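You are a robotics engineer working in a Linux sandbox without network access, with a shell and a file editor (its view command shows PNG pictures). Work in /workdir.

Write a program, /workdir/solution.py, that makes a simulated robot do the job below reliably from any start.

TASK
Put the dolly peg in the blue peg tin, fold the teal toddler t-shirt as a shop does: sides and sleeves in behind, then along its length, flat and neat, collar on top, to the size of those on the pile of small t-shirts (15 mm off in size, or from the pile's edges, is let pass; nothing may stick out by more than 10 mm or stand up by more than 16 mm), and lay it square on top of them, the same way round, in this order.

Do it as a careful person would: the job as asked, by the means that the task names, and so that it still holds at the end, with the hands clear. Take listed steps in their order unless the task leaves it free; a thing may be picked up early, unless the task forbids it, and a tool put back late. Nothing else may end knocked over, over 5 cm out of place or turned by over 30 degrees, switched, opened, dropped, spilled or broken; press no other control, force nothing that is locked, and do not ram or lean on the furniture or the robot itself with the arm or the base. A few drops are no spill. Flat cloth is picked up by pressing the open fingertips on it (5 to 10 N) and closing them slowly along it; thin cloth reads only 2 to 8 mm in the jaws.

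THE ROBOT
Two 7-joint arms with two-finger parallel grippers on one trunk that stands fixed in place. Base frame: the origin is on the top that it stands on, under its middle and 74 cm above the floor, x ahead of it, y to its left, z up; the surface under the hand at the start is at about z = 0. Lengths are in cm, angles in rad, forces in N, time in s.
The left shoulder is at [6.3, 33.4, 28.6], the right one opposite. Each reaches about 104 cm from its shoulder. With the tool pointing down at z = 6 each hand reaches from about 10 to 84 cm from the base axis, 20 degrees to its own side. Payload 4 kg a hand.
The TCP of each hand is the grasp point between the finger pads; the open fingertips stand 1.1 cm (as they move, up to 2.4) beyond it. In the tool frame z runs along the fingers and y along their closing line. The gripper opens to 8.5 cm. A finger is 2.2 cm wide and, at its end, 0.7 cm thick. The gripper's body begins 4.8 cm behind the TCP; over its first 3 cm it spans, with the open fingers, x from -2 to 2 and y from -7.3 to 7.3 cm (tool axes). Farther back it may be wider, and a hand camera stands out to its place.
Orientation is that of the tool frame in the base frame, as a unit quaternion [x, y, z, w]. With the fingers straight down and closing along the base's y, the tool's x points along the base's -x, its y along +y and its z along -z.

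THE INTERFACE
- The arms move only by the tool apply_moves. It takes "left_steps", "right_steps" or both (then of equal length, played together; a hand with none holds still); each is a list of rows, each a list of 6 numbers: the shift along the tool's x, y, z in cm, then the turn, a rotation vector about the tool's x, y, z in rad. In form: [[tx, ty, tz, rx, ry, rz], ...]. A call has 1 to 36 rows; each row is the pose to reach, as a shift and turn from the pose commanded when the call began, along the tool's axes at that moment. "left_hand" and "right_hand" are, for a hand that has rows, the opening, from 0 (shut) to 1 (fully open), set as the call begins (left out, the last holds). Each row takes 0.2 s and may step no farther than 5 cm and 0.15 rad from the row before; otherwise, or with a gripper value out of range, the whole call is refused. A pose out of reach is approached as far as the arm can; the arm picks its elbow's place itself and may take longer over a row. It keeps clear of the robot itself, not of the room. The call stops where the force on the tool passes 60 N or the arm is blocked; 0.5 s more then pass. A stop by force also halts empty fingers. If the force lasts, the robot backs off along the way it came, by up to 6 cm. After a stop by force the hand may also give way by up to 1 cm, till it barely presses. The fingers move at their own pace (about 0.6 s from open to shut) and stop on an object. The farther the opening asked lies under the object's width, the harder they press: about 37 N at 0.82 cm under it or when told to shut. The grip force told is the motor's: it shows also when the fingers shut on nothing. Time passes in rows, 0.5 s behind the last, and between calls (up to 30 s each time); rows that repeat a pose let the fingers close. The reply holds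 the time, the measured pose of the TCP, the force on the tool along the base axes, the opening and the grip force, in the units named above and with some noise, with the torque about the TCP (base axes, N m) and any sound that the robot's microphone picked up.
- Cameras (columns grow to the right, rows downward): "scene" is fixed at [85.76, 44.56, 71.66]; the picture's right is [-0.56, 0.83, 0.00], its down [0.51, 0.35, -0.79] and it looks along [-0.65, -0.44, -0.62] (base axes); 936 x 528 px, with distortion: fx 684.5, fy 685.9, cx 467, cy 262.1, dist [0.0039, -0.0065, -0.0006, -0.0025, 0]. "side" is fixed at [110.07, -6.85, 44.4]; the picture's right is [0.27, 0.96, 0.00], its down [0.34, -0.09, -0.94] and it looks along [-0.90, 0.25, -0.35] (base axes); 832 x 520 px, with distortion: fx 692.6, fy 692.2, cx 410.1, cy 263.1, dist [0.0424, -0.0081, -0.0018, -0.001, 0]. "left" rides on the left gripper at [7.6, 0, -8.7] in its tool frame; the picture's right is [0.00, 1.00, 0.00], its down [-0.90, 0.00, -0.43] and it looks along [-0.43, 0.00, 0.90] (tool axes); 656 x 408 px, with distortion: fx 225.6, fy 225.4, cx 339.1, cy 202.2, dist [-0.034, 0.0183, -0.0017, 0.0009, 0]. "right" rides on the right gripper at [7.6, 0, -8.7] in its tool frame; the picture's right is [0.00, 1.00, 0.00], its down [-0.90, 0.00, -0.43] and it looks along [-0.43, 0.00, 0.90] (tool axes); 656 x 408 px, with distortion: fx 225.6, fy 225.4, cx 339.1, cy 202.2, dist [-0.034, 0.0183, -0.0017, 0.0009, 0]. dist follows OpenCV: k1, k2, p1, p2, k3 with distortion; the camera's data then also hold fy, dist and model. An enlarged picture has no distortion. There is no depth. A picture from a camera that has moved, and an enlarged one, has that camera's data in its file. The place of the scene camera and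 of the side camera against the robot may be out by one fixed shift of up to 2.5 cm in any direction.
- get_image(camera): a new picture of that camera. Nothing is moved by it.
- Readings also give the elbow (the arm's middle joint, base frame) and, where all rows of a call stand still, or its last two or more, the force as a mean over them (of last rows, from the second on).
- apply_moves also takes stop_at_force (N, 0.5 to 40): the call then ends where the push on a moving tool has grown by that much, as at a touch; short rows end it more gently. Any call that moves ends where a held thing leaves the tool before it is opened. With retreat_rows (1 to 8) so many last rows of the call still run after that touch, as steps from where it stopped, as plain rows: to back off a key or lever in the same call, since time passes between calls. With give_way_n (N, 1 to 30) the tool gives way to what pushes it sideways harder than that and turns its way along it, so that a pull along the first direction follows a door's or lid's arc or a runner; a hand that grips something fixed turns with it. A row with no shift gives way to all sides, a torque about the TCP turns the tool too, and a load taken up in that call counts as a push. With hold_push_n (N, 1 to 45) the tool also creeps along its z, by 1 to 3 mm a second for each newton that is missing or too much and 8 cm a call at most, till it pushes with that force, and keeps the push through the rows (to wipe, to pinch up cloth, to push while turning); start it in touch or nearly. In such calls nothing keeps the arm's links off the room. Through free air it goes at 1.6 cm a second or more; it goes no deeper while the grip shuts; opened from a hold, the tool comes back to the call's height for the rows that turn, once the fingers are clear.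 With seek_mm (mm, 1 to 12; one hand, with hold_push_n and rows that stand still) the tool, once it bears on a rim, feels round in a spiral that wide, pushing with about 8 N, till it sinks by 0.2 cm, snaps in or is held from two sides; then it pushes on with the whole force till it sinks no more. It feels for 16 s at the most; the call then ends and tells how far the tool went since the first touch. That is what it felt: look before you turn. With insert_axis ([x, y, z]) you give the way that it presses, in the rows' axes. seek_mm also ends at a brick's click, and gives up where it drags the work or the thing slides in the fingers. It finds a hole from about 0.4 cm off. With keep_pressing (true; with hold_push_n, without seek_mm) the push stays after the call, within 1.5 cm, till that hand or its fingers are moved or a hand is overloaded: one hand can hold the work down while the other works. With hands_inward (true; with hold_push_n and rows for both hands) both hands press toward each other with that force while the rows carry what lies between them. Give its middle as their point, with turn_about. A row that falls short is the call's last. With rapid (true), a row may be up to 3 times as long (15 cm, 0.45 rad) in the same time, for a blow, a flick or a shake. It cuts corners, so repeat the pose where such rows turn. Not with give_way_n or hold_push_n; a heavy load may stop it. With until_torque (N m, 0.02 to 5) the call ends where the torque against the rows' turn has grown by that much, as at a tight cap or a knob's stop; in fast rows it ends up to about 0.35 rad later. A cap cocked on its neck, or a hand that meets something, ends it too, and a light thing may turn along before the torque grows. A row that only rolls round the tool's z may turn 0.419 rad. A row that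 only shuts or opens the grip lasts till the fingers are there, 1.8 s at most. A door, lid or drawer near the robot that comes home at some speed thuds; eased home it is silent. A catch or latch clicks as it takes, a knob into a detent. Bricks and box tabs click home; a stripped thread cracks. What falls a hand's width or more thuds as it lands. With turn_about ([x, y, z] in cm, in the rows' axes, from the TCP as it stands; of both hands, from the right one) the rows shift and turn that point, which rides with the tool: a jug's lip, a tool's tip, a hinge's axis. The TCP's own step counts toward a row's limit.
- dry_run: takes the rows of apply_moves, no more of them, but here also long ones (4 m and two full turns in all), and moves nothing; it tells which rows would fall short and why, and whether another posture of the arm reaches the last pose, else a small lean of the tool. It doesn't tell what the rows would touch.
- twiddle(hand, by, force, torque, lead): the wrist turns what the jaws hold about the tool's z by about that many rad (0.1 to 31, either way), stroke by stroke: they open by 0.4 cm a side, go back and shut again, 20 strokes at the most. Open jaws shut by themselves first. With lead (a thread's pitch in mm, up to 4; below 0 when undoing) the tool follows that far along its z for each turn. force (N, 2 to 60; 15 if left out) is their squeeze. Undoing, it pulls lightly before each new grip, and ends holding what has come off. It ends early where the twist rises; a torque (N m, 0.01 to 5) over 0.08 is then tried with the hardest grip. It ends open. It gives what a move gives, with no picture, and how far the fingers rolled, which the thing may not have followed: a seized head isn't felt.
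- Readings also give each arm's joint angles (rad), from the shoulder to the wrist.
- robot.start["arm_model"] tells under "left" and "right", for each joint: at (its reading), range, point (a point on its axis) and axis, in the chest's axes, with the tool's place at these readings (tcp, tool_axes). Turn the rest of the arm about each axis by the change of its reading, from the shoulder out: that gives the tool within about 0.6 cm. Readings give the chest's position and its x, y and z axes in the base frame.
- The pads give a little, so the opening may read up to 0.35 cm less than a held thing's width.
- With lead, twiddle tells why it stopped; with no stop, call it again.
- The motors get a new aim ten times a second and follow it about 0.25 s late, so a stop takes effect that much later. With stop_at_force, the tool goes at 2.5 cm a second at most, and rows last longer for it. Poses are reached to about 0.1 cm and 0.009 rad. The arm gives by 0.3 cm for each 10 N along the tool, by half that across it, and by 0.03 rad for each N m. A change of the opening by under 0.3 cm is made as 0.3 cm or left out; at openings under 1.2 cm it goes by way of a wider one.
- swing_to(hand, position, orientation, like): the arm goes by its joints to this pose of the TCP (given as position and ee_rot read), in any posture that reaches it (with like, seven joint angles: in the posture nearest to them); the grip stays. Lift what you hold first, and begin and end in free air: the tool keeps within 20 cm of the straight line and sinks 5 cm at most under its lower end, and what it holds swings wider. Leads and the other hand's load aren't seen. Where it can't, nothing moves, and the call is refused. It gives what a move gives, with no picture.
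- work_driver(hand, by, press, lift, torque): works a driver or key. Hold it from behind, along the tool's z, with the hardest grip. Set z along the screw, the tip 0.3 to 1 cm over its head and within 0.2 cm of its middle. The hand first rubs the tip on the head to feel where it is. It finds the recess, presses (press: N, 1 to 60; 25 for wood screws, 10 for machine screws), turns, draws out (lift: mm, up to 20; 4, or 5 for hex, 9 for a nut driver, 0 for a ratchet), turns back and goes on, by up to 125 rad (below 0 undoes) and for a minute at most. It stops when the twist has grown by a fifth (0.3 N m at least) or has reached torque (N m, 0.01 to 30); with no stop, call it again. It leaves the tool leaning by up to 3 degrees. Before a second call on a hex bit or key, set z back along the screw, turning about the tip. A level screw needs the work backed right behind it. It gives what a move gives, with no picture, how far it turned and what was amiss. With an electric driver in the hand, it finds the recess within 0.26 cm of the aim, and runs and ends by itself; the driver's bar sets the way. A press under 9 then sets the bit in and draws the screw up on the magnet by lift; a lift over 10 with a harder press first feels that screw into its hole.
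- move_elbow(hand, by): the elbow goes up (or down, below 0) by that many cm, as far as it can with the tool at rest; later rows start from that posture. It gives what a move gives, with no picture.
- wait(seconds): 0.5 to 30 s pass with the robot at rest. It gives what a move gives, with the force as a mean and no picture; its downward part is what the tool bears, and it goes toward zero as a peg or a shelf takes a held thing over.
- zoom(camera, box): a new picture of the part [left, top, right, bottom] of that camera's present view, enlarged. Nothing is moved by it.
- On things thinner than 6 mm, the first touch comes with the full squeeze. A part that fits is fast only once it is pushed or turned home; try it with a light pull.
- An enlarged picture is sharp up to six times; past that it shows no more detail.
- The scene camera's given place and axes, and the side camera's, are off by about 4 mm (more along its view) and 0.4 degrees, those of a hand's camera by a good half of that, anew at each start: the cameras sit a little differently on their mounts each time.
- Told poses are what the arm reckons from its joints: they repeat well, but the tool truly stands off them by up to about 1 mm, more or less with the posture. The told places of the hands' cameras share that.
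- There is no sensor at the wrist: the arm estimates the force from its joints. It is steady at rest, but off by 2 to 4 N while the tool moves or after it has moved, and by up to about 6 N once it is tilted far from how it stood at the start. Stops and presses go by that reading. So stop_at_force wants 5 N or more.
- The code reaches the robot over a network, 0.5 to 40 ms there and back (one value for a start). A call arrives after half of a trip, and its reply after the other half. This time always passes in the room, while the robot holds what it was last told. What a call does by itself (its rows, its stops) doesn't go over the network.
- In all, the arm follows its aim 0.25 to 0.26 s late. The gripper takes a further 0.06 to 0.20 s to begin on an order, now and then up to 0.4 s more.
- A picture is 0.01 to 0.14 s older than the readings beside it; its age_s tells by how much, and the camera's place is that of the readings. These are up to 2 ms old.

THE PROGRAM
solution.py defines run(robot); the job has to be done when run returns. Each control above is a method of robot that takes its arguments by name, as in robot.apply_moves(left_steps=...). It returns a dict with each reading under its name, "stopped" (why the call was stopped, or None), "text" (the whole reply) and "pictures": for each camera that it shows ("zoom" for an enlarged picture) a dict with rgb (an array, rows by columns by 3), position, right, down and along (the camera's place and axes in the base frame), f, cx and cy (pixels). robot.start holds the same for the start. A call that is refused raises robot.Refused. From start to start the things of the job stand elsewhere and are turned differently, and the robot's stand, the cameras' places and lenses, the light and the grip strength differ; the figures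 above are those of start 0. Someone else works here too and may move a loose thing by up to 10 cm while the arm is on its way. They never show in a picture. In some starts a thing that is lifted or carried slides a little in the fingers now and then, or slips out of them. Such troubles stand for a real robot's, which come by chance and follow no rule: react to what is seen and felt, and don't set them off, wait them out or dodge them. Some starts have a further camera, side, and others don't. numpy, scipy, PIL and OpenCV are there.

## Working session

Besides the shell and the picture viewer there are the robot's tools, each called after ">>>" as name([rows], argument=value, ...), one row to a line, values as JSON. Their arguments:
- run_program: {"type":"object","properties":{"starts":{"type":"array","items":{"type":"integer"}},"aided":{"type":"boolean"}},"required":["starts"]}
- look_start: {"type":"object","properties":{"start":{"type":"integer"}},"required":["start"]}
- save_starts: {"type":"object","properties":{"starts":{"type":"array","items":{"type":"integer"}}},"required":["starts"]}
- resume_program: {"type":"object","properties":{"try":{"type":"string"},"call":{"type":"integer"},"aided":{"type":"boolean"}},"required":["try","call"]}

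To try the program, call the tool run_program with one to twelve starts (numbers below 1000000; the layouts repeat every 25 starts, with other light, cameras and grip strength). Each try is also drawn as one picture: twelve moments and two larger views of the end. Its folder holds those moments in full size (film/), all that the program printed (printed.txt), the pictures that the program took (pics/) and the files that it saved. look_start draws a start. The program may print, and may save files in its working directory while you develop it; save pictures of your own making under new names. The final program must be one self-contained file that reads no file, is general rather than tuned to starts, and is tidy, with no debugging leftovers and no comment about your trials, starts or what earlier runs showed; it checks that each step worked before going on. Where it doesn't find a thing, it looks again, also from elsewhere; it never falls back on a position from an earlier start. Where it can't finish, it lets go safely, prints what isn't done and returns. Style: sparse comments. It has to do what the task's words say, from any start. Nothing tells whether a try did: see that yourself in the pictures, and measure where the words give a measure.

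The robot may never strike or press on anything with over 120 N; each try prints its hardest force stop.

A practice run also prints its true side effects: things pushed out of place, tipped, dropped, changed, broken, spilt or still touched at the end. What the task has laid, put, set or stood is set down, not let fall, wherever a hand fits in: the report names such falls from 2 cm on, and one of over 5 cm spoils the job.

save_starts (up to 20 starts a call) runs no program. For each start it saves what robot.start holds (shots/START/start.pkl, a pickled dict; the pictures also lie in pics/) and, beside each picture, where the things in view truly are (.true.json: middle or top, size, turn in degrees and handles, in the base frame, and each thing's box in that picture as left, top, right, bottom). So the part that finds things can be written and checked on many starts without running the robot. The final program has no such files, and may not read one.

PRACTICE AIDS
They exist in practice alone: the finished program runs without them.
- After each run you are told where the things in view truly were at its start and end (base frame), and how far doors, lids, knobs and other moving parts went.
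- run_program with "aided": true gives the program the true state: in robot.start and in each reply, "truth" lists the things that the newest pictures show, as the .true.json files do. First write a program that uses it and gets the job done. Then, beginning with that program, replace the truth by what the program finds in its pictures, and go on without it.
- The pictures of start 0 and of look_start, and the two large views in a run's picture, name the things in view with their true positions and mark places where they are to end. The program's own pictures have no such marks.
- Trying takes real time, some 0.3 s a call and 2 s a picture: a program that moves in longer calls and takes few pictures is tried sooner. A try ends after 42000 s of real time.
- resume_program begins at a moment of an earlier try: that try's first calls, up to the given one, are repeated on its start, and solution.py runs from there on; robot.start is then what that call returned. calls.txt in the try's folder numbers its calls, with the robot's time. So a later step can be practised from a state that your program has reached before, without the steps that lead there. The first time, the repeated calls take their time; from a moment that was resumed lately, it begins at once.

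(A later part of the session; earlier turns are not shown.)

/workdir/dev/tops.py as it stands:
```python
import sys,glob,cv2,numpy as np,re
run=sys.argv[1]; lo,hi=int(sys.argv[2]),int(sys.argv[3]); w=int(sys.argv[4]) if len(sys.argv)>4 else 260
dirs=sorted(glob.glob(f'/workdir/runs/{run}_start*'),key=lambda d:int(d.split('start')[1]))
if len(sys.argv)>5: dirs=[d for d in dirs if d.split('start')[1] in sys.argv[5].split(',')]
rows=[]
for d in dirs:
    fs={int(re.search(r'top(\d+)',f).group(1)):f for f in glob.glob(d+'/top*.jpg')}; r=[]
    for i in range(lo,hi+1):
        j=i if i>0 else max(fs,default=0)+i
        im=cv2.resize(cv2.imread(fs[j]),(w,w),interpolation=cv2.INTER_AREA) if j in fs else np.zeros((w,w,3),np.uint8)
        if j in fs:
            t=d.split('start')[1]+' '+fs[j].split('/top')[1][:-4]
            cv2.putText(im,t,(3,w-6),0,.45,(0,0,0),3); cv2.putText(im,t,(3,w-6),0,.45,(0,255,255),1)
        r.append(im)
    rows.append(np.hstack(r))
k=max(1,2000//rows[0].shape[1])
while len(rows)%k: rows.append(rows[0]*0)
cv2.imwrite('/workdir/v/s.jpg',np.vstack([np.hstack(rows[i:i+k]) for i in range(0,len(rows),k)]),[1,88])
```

View /workdir/v/s.jpg

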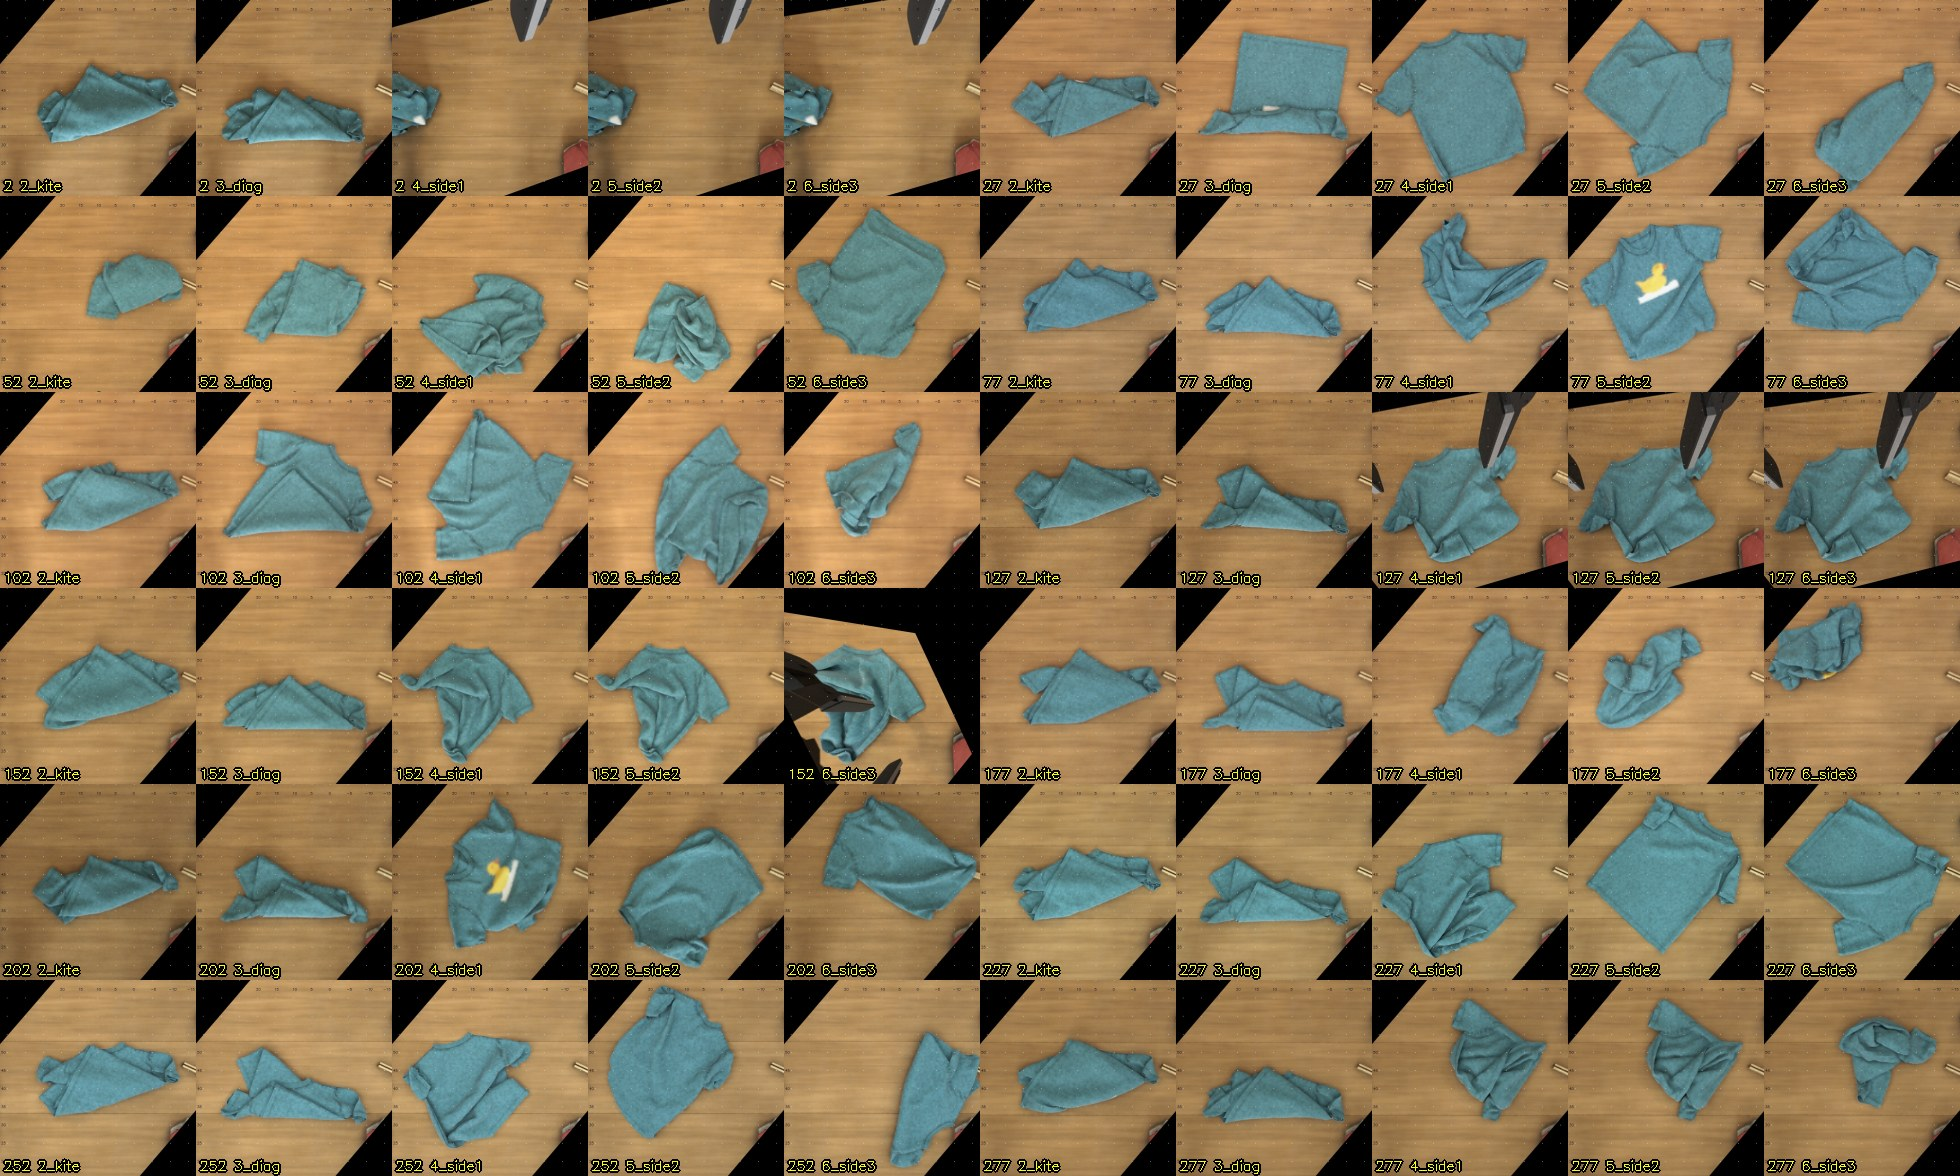

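```bash
cd /workdir; for s in 27; do grep -v "^ *$" runs/011_start$s/log.txt | sed -e 's/ | l / l/; s/ | r / r/; s/, /,/g' | cut -c1-210 | head -75; done; grep -h -E "out of reach|blocked|itself" runs/011_start*/log.txt | sed 's/[0-9.]\+/N/g' | cut -c1-170 | sort | uniq -c | sort -rn | head -12
```

```text
{'cl': 'par','op': 2.0,'pitch': 0.6,'ins': 0.0}
[   16r  18.8s] look start  l[42.1,48.1,28.0] w8.53 g0.1 F[1.7,0.4,2.3] r[35.6,-2.7,45.6] w8.53 g0.1 F[0.7,-0.1,1.3]
        tee [[28.7,-0.1,0.2],[34.0,-7.5,1.5],[41.0,-10.3,1.1],[36.9,10.3,0.1]] neck [47.4,-6.3,1.5] top 6.0 open 0.24
area 273 print 0 [[36.7,11.7,0.5],[26.4,-5.3,1.4],[40.7,-11.4,2.3],[47.8,-3.8,0.3]]
[   34r  23.9s] press  l[42.0,48.1,28.0] w8.53 g0.0 F[1.7,0.4,2.4] r[33.6,8.6,2.6] w2.97 g0.0 F[-0.2,-1.5,5.1]
        tee [[28.7,-0.1,0.2],[34.0,-7.5,1.5],[41.0,-10.3,1.1],[36.9,10.4,0.1]] neck [47.4,-6.3,1.5] top 6.0 open 0.24
[   66r  25.8s] shut  l[42.0,48.1,28.0] w8.53 g0.0 F[1.8,0.5,2.3] r[33.6,8.7,2.7] w0.41 g21.7 F[0.8,-0.5,4.2]
        tee [[28.7,0.0,0.2],[34.0,-7.4,1.6],[41.0,-10.2,1.3],[35.9,10.0,0.1]] neck [47.4,-6.2,1.6] top 5.9 open 0.23
[  161r  31.2s] hang  l[42.0,48.1,28.0] w8.53 g0.1 F[1.8,0.5,2.4] r[42.0,34.0,45.8] w0.35 g21.6 F[-1.6,1.4,-0.9]
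        tee [[51.1,38.3,19.1],[38.8,34.2,2.9],[43.3,36.3,2.7],[42.6,37.8,41.8]] neck [48.3,35.6,21.9] top 45.1 open 0.12
[  291r  35.1s] laid  l[42.0,48.1,28.0] w8.53 g0.1 F[1.8,0.5,2.4] r[42.0,-9.8,3.0] w0.35 g22.1 F[0.4,1.8,9.3]
        tee [[47.6,12.7,3.8],[38.5,24.8,0.2],[40.0,27.7,1.0],[42.4,-7.0,1.6]] neck [46.1,9.7,2.3] top 4.0 open 0.36
[  376r  37.4s] open  l[42.0,48.1,28.0] w8.53 g0.0 F[1.9,0.6,2.4] r[42.0,-9.9,3.2] w2.48 g0.0 F[-2.0,-1.6,2.9]
        tee [[47.7,12.8,3.7],[38.5,24.8,0.2],[40.0,27.7,1.0],[43.4,-6.6,1.7]] neck [46.1,9.8,2.2] top 3.9 open 0.36
[  420r  41.4s] look kite  l[42.0,48.1,28.0] w8.53 g0.0 F[1.8,0.6,2.3] r[40.8,7.6,45.6] w8.53 g0.1 F[-1.3,0.0,1.1]
        tee [[47.7,12.8,3.7],[38.5,24.8,0.2],[40.0,27.7,1.0],[44.0,-7.1,3.1]] neck [46.1,9.8,2.2] top 3.9 open 0.37
area 418 print 0 [[41.0,28.5,0.1],[32.5,18.1,1.6],[40.7,-11.0,1.3],[48.4,-8.1,1.9]]
[  473r  47.1s] press  l[41.2,26.9,2.6] w2.97 g0.2 F[0.9,0.9,7.2] r[42.6,-10.8,2.7] w3.0 g0.4 F[-0.8,0.6,7.8]
        tee [[47.7,12.8,3.7],[38.5,24.8,0.1],[40.1,27.4,0.3],[43.9,-7.4,2.4]] neck [46.1,9.8,2.2] top 3.9 open 0.37
[  697r  52.6s] shut  l[41.2,26.9,2.7] w0.43 g5.9 F[0.7,0.2,10.2] r[42.8,-10.6,2.8] w0.49 g21.7 F[1.3,0.2,8.3]
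        tee [[47.7,12.8,3.7],[39.8,24.9,0.1],[41.1,27.5,0.2],[43.6,-7.1,2.3]] neck [46.1,9.8,2.2] top 3.9 open 0.35
[  804r  56.5s] hang  l[63.0,28.8,32.0] w0.41 g4.4 F[1.1,0.5,0.5] r[63.0,-8.6,31.9] w0.49 g21.9 F[0.2,-0.7,0.1]
        tee [[66.6,-8.6,5.3],[63.2,19.1,1.6],[62.9,29.4,29.6],[64.1,-4.5,29.9]] neck [66.4,11.6,23.6] top 31.3 open 0.2
[  887r  59.5s] laid  l[33.0,28.9,2.9] w0.41 g5.8 F[2.2,0.7,3.9] r[33.0,-8.7,2.9] w0.43 g21.7 F[0.6,-0.8,3.8]
        tee [[56.6,-10.1,0.2],[60.6,18.9,1.1],[32.9,29.6,0.4],[33.7,-5.2,2.3]] neck [39.0,11.2,2.2] top 3.9 open 0.67
[  931r  61.4s] open  l[33.1,28.9,2.9] w2.48 g0.1 F[1.9,0.7,3.4] r[32.9,-8.6,3.0] w2.43 g0.1 F[-0.2,-1.1,-0.1]
        tee [[56.6,-10.1,0.2],[60.6,18.9,1.1],[33.3,29.7,0.4],[34.2,-5.2,2.4]] neck [39.5,11.1,2.1] top 3.8 open 0.67
[  957r  66.8s] look diag  l[42.0,48.1,28.1] w2.48 g0.0 F[2.2,-0.5,2.0] r[40.9,7.6,45.8] w8.48 g0.1 F[0.6,-1.0,1.4]
        tee [[56.6,-10.1,0.2],[60.6,18.9,1.1],[33.2,29.8,0.8],[34.4,-4.9,3.0]] neck [39.6,11.1,2.1] top 3.7 open 0.67
area 803 print 5 [[33.6,30.5,1.7],[32.0,-9.4,0.3],[56.6,-10.1,0.2],[60.6,18.9,1.1]]
S [60.88942308 17.8125    ] H [33.625   30.53125] 30.08513532095137
[  989r  71.8s] press  l[34.3,29.5,2.6] w3.0 g0.3 F[2.8,2.6,4.7] r[59.7,17.0,2.7] w3.05 g0.0 F[-0.7,-0.1,4.1]
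        tee [[56.6,-10.1,0.2],[60.7,19.3,0.5],[32.8,29.8,0.1],[34.4,-4.9,3.0]] neck [39.5,11.2,2.1] top 3.7 open 0.68
[ 1107r  77.3s] shut  l[34.3,29.5,2.6] w0.32 g21.6 F[1.5,2.0,5.7] r[59.7,17.0,2.7] w0.32 g3.3 F[-0.2,1.3,3.7]
        tee [[57.6,-9.2,0.2],[61.1,18.8,0.6],[33.8,30.3,0.0],[35.2,-4.7,3.1]] neck [40.0,11.6,2.1] top 3.7 open 0.65
[ 1252r  83.8s] hang  l[75.8,1.1,45.0] w0.24 g22.0 F[0.8,0.8,3.3] r[51.6,-13.4,45.0] w0.27 g3.1 F[0.3,-1.3,0.8]
        tee [[44.7,-18.4,17.3],[51.6,-15.3,42.1],[78.5,0.5,43.5],[65.8,-4.9,1.4]] neck [78.0,1.5,20.1] top 44.6 open 0.14
[ 1318r  87.4s] laid  l[45.5,31.8,2.9] w0.27 g21.8 F[0.9,-0.8,3.4] r[21.1,17.1,2.8] w0.27 g2.7 F[0.5,-1.7,3.0]
        tee [[29.3,-1.6,0.2],[21.5,15.0,0.4],[46.9,31.7,0.3],[59.1,-3.9,1.3]] neck [58.8,18.5,0.2] top 3.4 open 0.9
[ 1341r  88.5s] open  l[45.5,31.8,2.8] w2.43 g0.1 F[0.2,0.6,1.4] r[21.1,17.0,2.8] w2.48 g0.1 F[-0.4,-0.6,3.2]
        tee [[29.3,-1.6,0.2],[22.4,15.0,0.5],[46.9,32.7,1.0],[59.1,-3.9,1.3]] neck [58.8,18.6,0.2] top 3.8 open 0.9
[ 1367r  94.9s] look side1  l[42.0,48.2,28.1] w2.48 g0.0 F[1.1,1.2,2.1] r[40.8,7.5,45.7] w8.53 g0.0 F[0.9,0.2,0.3]
        tee [[29.3,-1.6,0.2],[20.7,15.9,2.1],[43.1,35.7,1.7],[59.1,-3.9,1.3]] neck [58.8,18.6,0.2] top 2.5 open 0.94
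area 1128 print 0 [[58.4,23.7,0.2],[20.0,17.3,1.1],[28.5,-4.8,0.6],[58.8,-5.0,0.9]]
fit [41.6 11.6] 21 0.52
H [28.2 -4.8] S [58.9 -5.2] 30.7
[ 1398r  99.8s] press  l[29.6,-3.4,2.7] w2.0 g0.2 F[-0.1,3.9,11.7] r[57.2,-4.3,2.6] w2.0 g0.4 F[-2.2,-0.7,6.2]
        tee [[29.3,-1.6,0.1],[20.7,15.9,2.2],[43.1,35.7,1.7],[59.6,-3.6,0.2]] neck [58.8,18.6,0.2] top 2.2 open 0.94
[ 1537r 105.3s] shut  l[29.8,-3.4,2.7] w0.32 g8.3 F[2.3,2.7,10.9] r[57.2,-4.2,2.7] w0.27 g4.5 F[-1.8,2.1,5.5]
        tee [[29.1,-1.6,0.1],[20.4,16.3,2.3],[43.1,35.7,1.7],[58.7,-3.7,0.6]] neck [58.8,18.6,0.2] top 2.3 open 0.94
[ 1653r 111.6s] hang  l[75.8,1.2,44.9] w0.24 g6.6 F[-0.8,2.7,2.5] r[51.8,-13.2,44.9] w0.27 g5.1 F[-0.3,-0.6,1.0]
        tee [[77.9,0.4,40.5],[79.3,3.1,20.2],[68.0,-8.9,3.0],[51.6,-13.3,40.9]] neck [53.9,-16.6,20.2] top 43.8 open 0.2
[ 1717r 115.1s] laid  l[45.5,31.8,2.9] w0.24 g6.8 F[2.4,1.1,3.1] r[21.3,17.2,2.7] w0.27 g4.0 F[0.5,-1.3,0.8]
        tee [[46.7,32.0,0.1],[64.5,17.0,1.2],[58.1,-7.4,1.4],[21.9,16.8,0.1]] neck [35.0,-2.7,0.2] top 2.5 open 0.89
[ 1741r 116.2s] open  l[45.5,31.8,2.8] w2.57 g0.1 F[2.1,1.4,1.6] r[21.3,17.2,2.7] w2.48 g0.0 F[-0.4,-0.9,0.6]
        tee [[45.9,31.3,0.1],[64.3,17.1,1.2],[58.1,-7.4,1.4],[22.9,17.4,0.1]] neck [35.0,-2.7,0.2] top 2.5 open 0.88
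[ 1753r 120.8s] look side2  l[42.0,48.1,28.0] w2.57 g0.1 F[0.0,1.1,0.5] r[40.9,7.6,45.7] w8.48 g0.0 F[-1.0,-0.3,-0.3]
        tee [[46.2,31.9,0.2],[64.4,17.0,1.2],[58.1,-7.4,1.4],[22.3,17.0,0.1]] neck [35.0,-2.7,0.2] top 2.5 open 0.89
area 1060 print 0 [[44.9,32.9,0.5],[21.0,17.9,0.9],[38.3,-6.7,0.2],[64.4,17.0,1.2]]
fit [45.1 12.2] 238 0.97
H [64.5 16.8] S [59.  -7.7] 25.1
[ 1781r 125.3s] press  l[63.2,16.0,2.6] w2.05 g0.4 F[1.1,0.8,4.4] r[58.5,-5.8,2.6] w1.97 g0.0 F[-0.6,-0.7,5.5]
        tee [[46.2,31.9,0.2],[64.3,17.1,0.1],[58.2,-7.2,0.1],[22.3,17.0,0.1]] neck [35.0,-2.7,0.2] top 2.5 open 0.89
[ 1877r 130.9s] shut  l[63.2,15.9,2.6] w0.0 g1.6 F[1.6,0.0,4.0] r[58.5,-5.8,2.6] w0.35 g8.4 F[-0.7,1.1,5.8]
        tee [[46.4,32.1,0.2],[63.8,16.5,0.2],[58.3,-6.4,0.1],[22.3,17.0,0.1]] neck [35.1,-2.8,0.2] top 2.2 open 0.89
[ 1952r 135.6s] hang  l[34.2,42.9,45.0] w0.0 g0.0 F[0.4,-1.7,1.2] r[21.6,22.1,45.0] w0.32 g8.0 F[-0.4,-0.2,-1.2]
        tee [[27.7,22.3,0.2],[24.5,18.5,13.6],[21.2,21.8,42.2],[16.6,22.6,0.7]] neck [21.7,15.7,22.9] top 43.6 open 0.14
[ 1993r 139.1s] laid  l[64.6,12.6,2.7] w0.0 g0.2 F[0.1,0.4,2.9] r[52.0,-8.3,2.8] w0.32 g8.6 F[-1.4,0.4,2.4]
        tee [[33.7,18.3,0.2],[34.3,12.0,0.4],[51.4,-8.9,0.1],[19.6,13.4,0.1]] neck [38.8,4.6,0.1] top 4.3 open 0.44
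[ 2002r 140.0s] open  l[64.6,12.6,2.8] w2.48 g0.0 F[-0.5,0.3,3.0] r[52.0,-8.3,2.7] w2.51 g0.0 F[-1.2,-0.3,1.0]
        tee [[33.7,18.3,0.2],[34.3,12.0,0.4],[51.6,-9.3,0.1],[19.6,13.4,0.1]] neck [38.8,4.6,0.1] top 4.2 open 0.44
[ 2011r 145.3s] look side3  l[42.1,48.0,28.1] w2.48 g0.1 F[-0.9,1.2,0.9] r[40.9,7.6,45.6] w8.53 g0.0 F[0.3,0.9,0.4]
        tee [[33.7,18.3,0.2],[34.3,12.0,0.4],[51.6,-9.4,0.1],[19.6,13.4,0.1]] neck [38.8,4.6,0.1] top 4.2 open 0.44
area 520 print 0 [[29.5,22.8,1.1],[17.5,12.4,0.3],[51.6,-9.4,0.1],[52.8,-7.4,0.2]]
fit [30.7  1.4] 122 1.73
     44         right hand out of reach, approached as far as the arm can: row N (row N: joint N, N at its end (N is at the shoulder); short by N cm and N rad)
     14         right hand out of reach, approached as far as the arm can: row N (row N: joint N, N at its end (N is at the shoulder); short by N cm and N rad) / stops so far: N,
      6         left hand out of reach, approached as far as the arm can: row N (row N: the arm would meet the other arm; short by N cm and N rad) / right hand out of reach, appr
      4         left hand out of reach, approached as far as the arm can: row N (row N: joint N at its end (N is at the shoulder); short by N cm and N rad)
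      3         left hand out of reach, approached as far as the arm can: row N (row N: the arm would meet the other arm; short by N cm and N rad)
      2         stops so far: N / stopped in row N (left hand): the arm was blocked (hand on the other arm); the commanded pose is now the measured one
      2         right hand out of reach, approached as far as the arm can: row N (row N: the arm would meet the other arm; short by N cm and N rad)
      2         left hand out of reach, approached as far as the arm can: row N (row N: the arm would meet the other arm; short by N cm and N rad) / stops so far: N
      1         stops so far: N, the hardest at N N / stopped in row N (left hand): the arm was blocked (hand on something outside); the commanded pose is now the measured one
      1         stops so far: N / stopped in row N (left hand): the arm was blocked; the commanded pose is now the measured one
      1         right hand out of reach, approached as far as the arm can: row N (row N: joint N at its end (N is at the shoulder); short by N cm and N rad) / stops so far: N, th
      1         left hand out of reach, approached as far as the arm can: row N (row N: the arm would meet the other arm; short by N cm and N rad) / stops so far: N, the hardest 
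```

```bash
cd /workdir; python3 dev/tops.py 011 2 5 490 27,227,102
```

```text
(no output)
```

View /workdir/v/s.jpg

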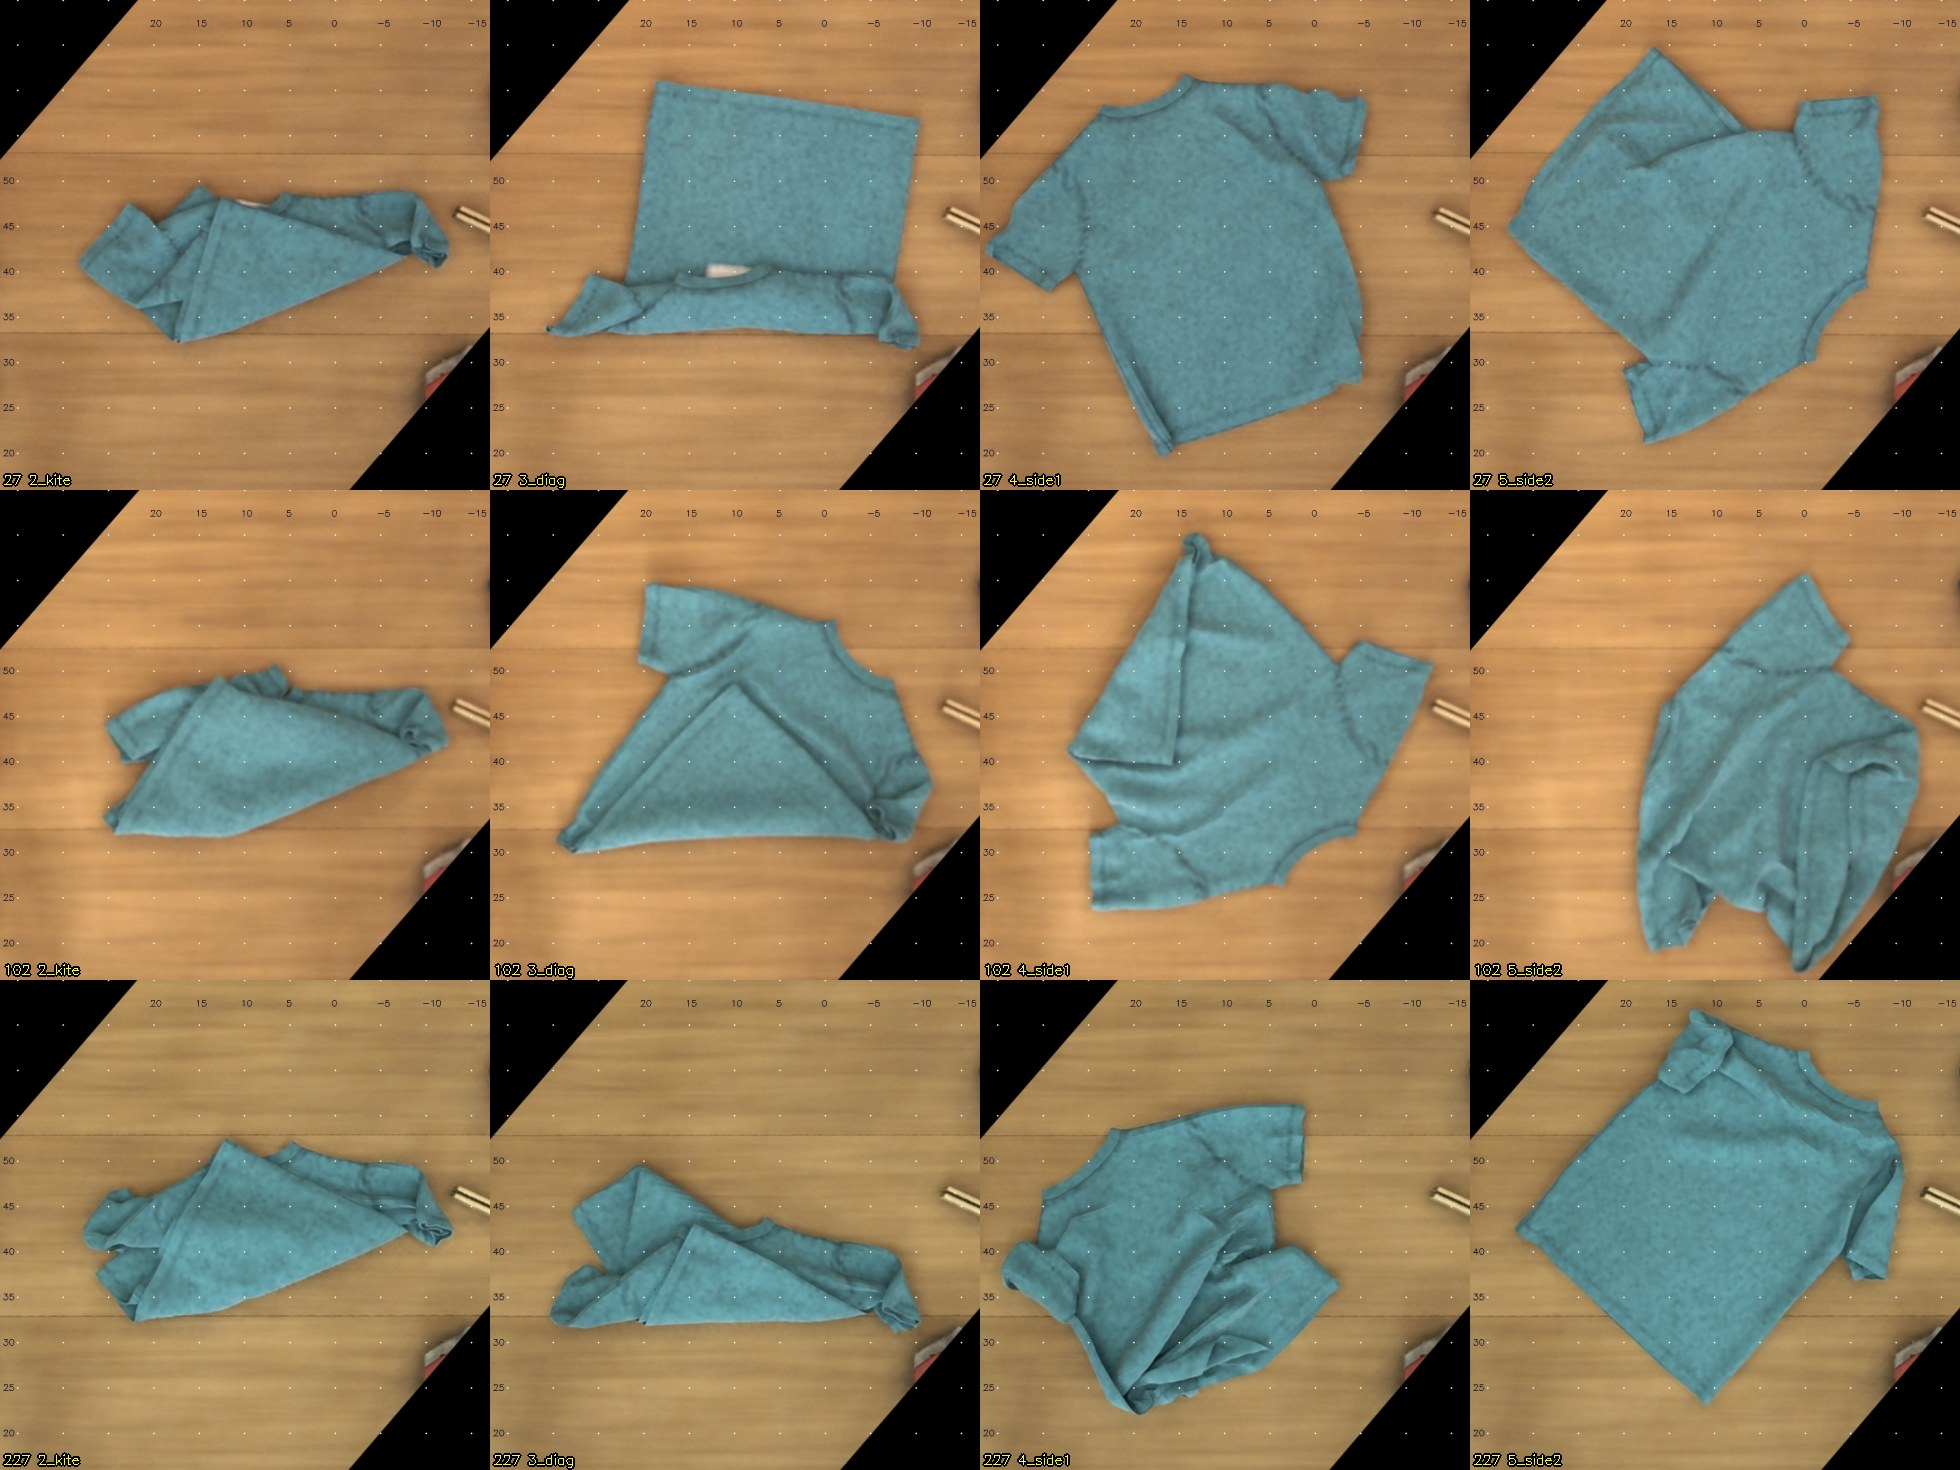

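```bash
cd /workdir; ls; ls src dev runs | head -120; cat src/a_core.py
```

```text
dev
pics
runs
shots
solution.py
src
start0
v
dev:
base.py
dbg.py
e1.py
e2.py
e3.py
e4.py
e5.py
geo.py
kin.py
m2.py
mid.py
mk.sh
mock.py
mont.py
sheet.py
sv.py
tops.py

runs:
003_start18
004_start12
004_start18
004_start24
005_start12
005_start18
005_start2
005_start22
005_start24
005_start37
005_start43
005_start49
006_start43
007_start43
008_start43
009_start100
009_start101
009_start102
009_start103
009_start104
009_start105
009_start106
009_start107
009_start108
009_start109
009_start110
009_start111
010_start112
010_start113
010_start114
010_start115
010_start116
010_start117
010_start119
010_start120
010_start121
010_start122
010_start123
010_start124
011_start102
011_start127
011_start152
011_start177
011_start2
011_start202
011_start227
011_start252
011_start27
011_start277
011_start52
011_start77

src:
a_core.py
b_see.py
c_tmp.py
e6.py
e7.py
mk.sh
z_dbg.py
import math
from collections import namedtuple

import cv2
import numpy as np
from scipy import ndimage, optimize
from scipy.spatial.transform import Rotation as Rot

SIDES = ("left", "right")
OTHER = {"left": "right", "right": "left"}
UP = np.array([0.0, 0.0, 1.0])
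OPEN = 8.5
CAMERA_AT = np.array([7.6, 0.0, -8.7])


class Trouble(Exception):
    pass


def xy(p):
    return np.array(p[:2], float)


def at(p, z):
    return np.array([p[0], p[1], z], float)


def norm(v):
    return float(np.linalg.norm(v))


def unit(v):
    return np.asarray(v, float) / (norm(v) + 1e-12)


def wrap(a):
    return (a + math.pi) % (2 * math.pi) - math.pi


def heading(v):
    return math.atan2(v[1], v[0])


def along(a):
    return np.array([math.cos(a), math.sin(a)])


def left_of(v):
    return np.array([-v[1], v[0]], float)


def pose(p, z, yaw, lean=(0.0, 0.0)):
    """A hand's pose: place, heading of its camera (not wrapped), and the way the fingers lean from straight down."""
    return np.array([p[0], p[1], z, yaw, lean[0], lean[1]], float)


def rotation(q):
    return Rot.from_rotvec([q[5], -q[4], 0]) * Rot.from_euler("z", q[3]) * Rot.from_quat([0, 1, 0, 0])


def pose_of(p, r, near):
    z = r.apply(UP)
    lean = unit(z[:2]) * math.acos(np.clip(-z[2], -1, 1))
    x = Rot.from_rotvec([-lean[1], lean[0], 0]).apply(r.apply([-1, 0, 0]))
    return pose(p, p[2], near + wrap(heading(x) - near), lean)


class Arm:
    """Forward and inverse kinematics from the robot's own arm model."""

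    def __init__(self, model, chest):
        self.q0 = np.array(model["at"])
        self.range = np.array(model["range"])
        self.points = np.array(model["point"]) + chest
        self.axes = np.array([unit(a) for a in model["axis"]])
        self.tcp = np.array(model["tcp"]) + chest
        self.rot = Rot.from_matrix(np.array(model["tool_axes"]).T).as_matrix()
        self.base = xy(self.points[0])

    def forward(self, q):
        r, t = np.eye(3), np.zeros(3)
        points, axes = np.empty((7, 3)), np.empty((7, 3))
        for i in range(7):
            points[i], axes[i] = r @ self.points[i] + t, r @ self.axes[i]
            turn = cv2.Rodrigues(axes[i] * (q[i] - self.q0[i]))[0]
            r, t = turn @ r, turn @ (t - points[i]) + points[i]
        return r @ self.tcp + t, r @ self.rot, points, axes

    def inverse(self, goal, rounds=100):
        side = -1 if self.base[1] > 0 else 1
        q = np.array([side * heading(xy(goal) - self.base), 0.4, 0, 1.4, 0, 1.3, 0])
        rot = rotation(goal).as_matrix()
        for _ in range(rounds):
            tcp, r, points, axes = self.forward(q)
            err = np.r_[(goal[:3] - tcp) / 30, cv2.Rodrigues(rot @ r.T)[0].ravel()]
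            if norm(err) < 2e-3:
                break
            jac = np.vstack([np.cross(axes, tcp - points).T / 30, axes.T])
            dq = jac.T @ np.linalg.solve(jac @ jac.T + 2e-3 * np.eye(6), err)
            q += dq * min(1, 0.4 / np.abs(dq).max())
        return wrap(q)


class Bot:
    def __init__(self, robot):
        self.robot, self.last = robot, robot.start
        model = robot.start if "arm_model" in robot.start else dev_model()  # DEV
        self.arm = {s: Arm(model["arm_model"][s], np.array(model["chest position"])) for s in SIDES}
        self.cmd = {s: self.measured(s) for s in SIDES}

    def inward(self, s, p):
        """The heading at which the wrist is in the middle of its range over p."""
        out = xy(p) - self.arm[s].base
        return heading(out) + math.pi

    def easy(self, s, p, yaw, period=math.pi):
        mid = self.inward(s, p)
        return mid + (yaw - mid + period / 2) % period - period / 2

    def measured(self, s):
        p = np.array(self.last[s + "_position"], float)
        near = self.inward(s, p) - self.last[s + "_joint angles"][6] * WRIST_SIGN
        return pose_of(p, Rot.from_quat(self.last[s + "_ee_rot"]), near)

    def width(self, s):
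        return self.last[s + "_width"]

    def force(self, s):
        return np.array(self.last[s + "_ft_force"], float)

    def rows(self, paths):
        args = {}
        for s, path in paths.items():
            p0, back = self.cmd[s][:3], rotation(self.cmd[s]).inv()
            args[s + "_steps"] = [
                [round(float(v), 4) for v in (*back.apply(q[:3] - p0), *(back * rotation(q)).as_rotvec())] for q in path]
        return args

    def paths(self, ways, step=4.8, turn=0.14):
        now = {s: self.cmd[s] for s in ways[0]}
        paths = {s: [] for s in now}
        for way in ways:
            gaps = [way[s] - now[s] for s in now]
            n = max(1, math.ceil(max(max(norm(g[:3]) / step, math.hypot(abs(g[3]) * 1.05, norm(g[4:])) / turn) for g in gaps)))
            for s in now:
                paths[s] += [now[s] + (way[s] - now[s]) * (i + 1) / n for i in range(n)]
            now = {s: way[s] for s in now}
        return paths

    def go(self, *ways, step=4.8, turn=0.14, grip=None, rest=0, **opts):
        """Moves through the given poses (side -> pose), both hands in step; True if it got to the end."""
        paths = self.paths(list(ways) + [ways[-1]] * rest, step, turn)
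        for i in range(0, len(next(iter(paths.values()))), 36):
            part = {s: path[i:i + 36] for s, path in paths.items()}
            hands = {s + "_hand": float(np.clip(w / OPEN, 0, 1)) for s, w in (grip or {}).items()}
            self.last = self.robot.apply_moves(**self.rows(part), **hands, **opts)
            cut = bool(self.last["stopped"]) or "out of reach" in self.last["text"]
            for s, path in part.items():
                here = self.measured(s)
                self.cmd[s] = here if cut or "hold_push_n" in opts or norm(here[:3] - path[-1][:3]) > 1.5 else path[-1]
            if cut:
                return False
        return True

    def grip(self, grip, rest=0):
        return self.go({s: self.cmd[s] for s in grip}, grip=grip, rest=rest)

    def swing(self, s, goal):
        self.last = self.robot.swing_to(
            hand=s, position=[float(v) for v in goal[:3]], orientation=[float(v) for v in rotation(goal).as_quat()],
            like=[float(v) for v in self.arm[s].inverse(goal)])
        self.cmd[s] = self.measured(s)

    def picture(self, camera):
        return self.robot.get_image(camera=camera)["pictures"][camera]

    def zoom(self, camera, box):
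        return self.robot.zoom(camera=camera, box=[int(v) for v in box])["pictures"]["zoom"]

    def eye_pose(self, s, eye, height, lean=0.25):
        """The pose that has the hand's camera over eye, on the far side of the fingers."""
        q = pose(eye, height, self.inward(s, eye), unit(xy(eye) - self.arm[s].base) * lean)
        q[:3] -= rotation(q).apply(CAMERA_AT)
        return q


WRIST_SIGN = 1


def project(pic, points):
    d = np.asarray(points, float) - pic["position"]
    z = d @ pic["along"]
    z = np.where(z < 1, np.nan, z)
    x, y = d @ pic["right"] / z, d @ pic["down"] / z
    k = pic.get("dist")
    if k is not None:
        r2 = x * x + y * y
        g = np.where(r2 < 4, 1 + k[0] * r2 + k[1] * r2 ** 2 + k[4] * r2 ** 3, np.nan)
        x, y = x * g + 2 * k[2] * x * y + k[3] * (r2 + 2 * x * x), y * g + k[2] * (r2 + 2 * y * y) + 2 * k[3] * x * y
    return np.stack([pic["cx"] + pic["f"] * x, pic["cy"] + pic.get("fy", pic["f"]) * y], -1)


def zoom_on(bot, camera, pic, centre, radius, z=0.0):
    uv = project(pic, [at(xy(centre) + radius * along(a), z) for a in np.arange(12) * math.pi / 6])
    h, w = pic["rgb"].shape[:2]
    lo, hi = np.clip(np.nanmin(uv, 0), 0, [w - 20, h - 20]), np.clip(np.nanmax(uv, 0), 20, [w, h])
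    return bot.zoom(camera, [*lo, *hi])
```

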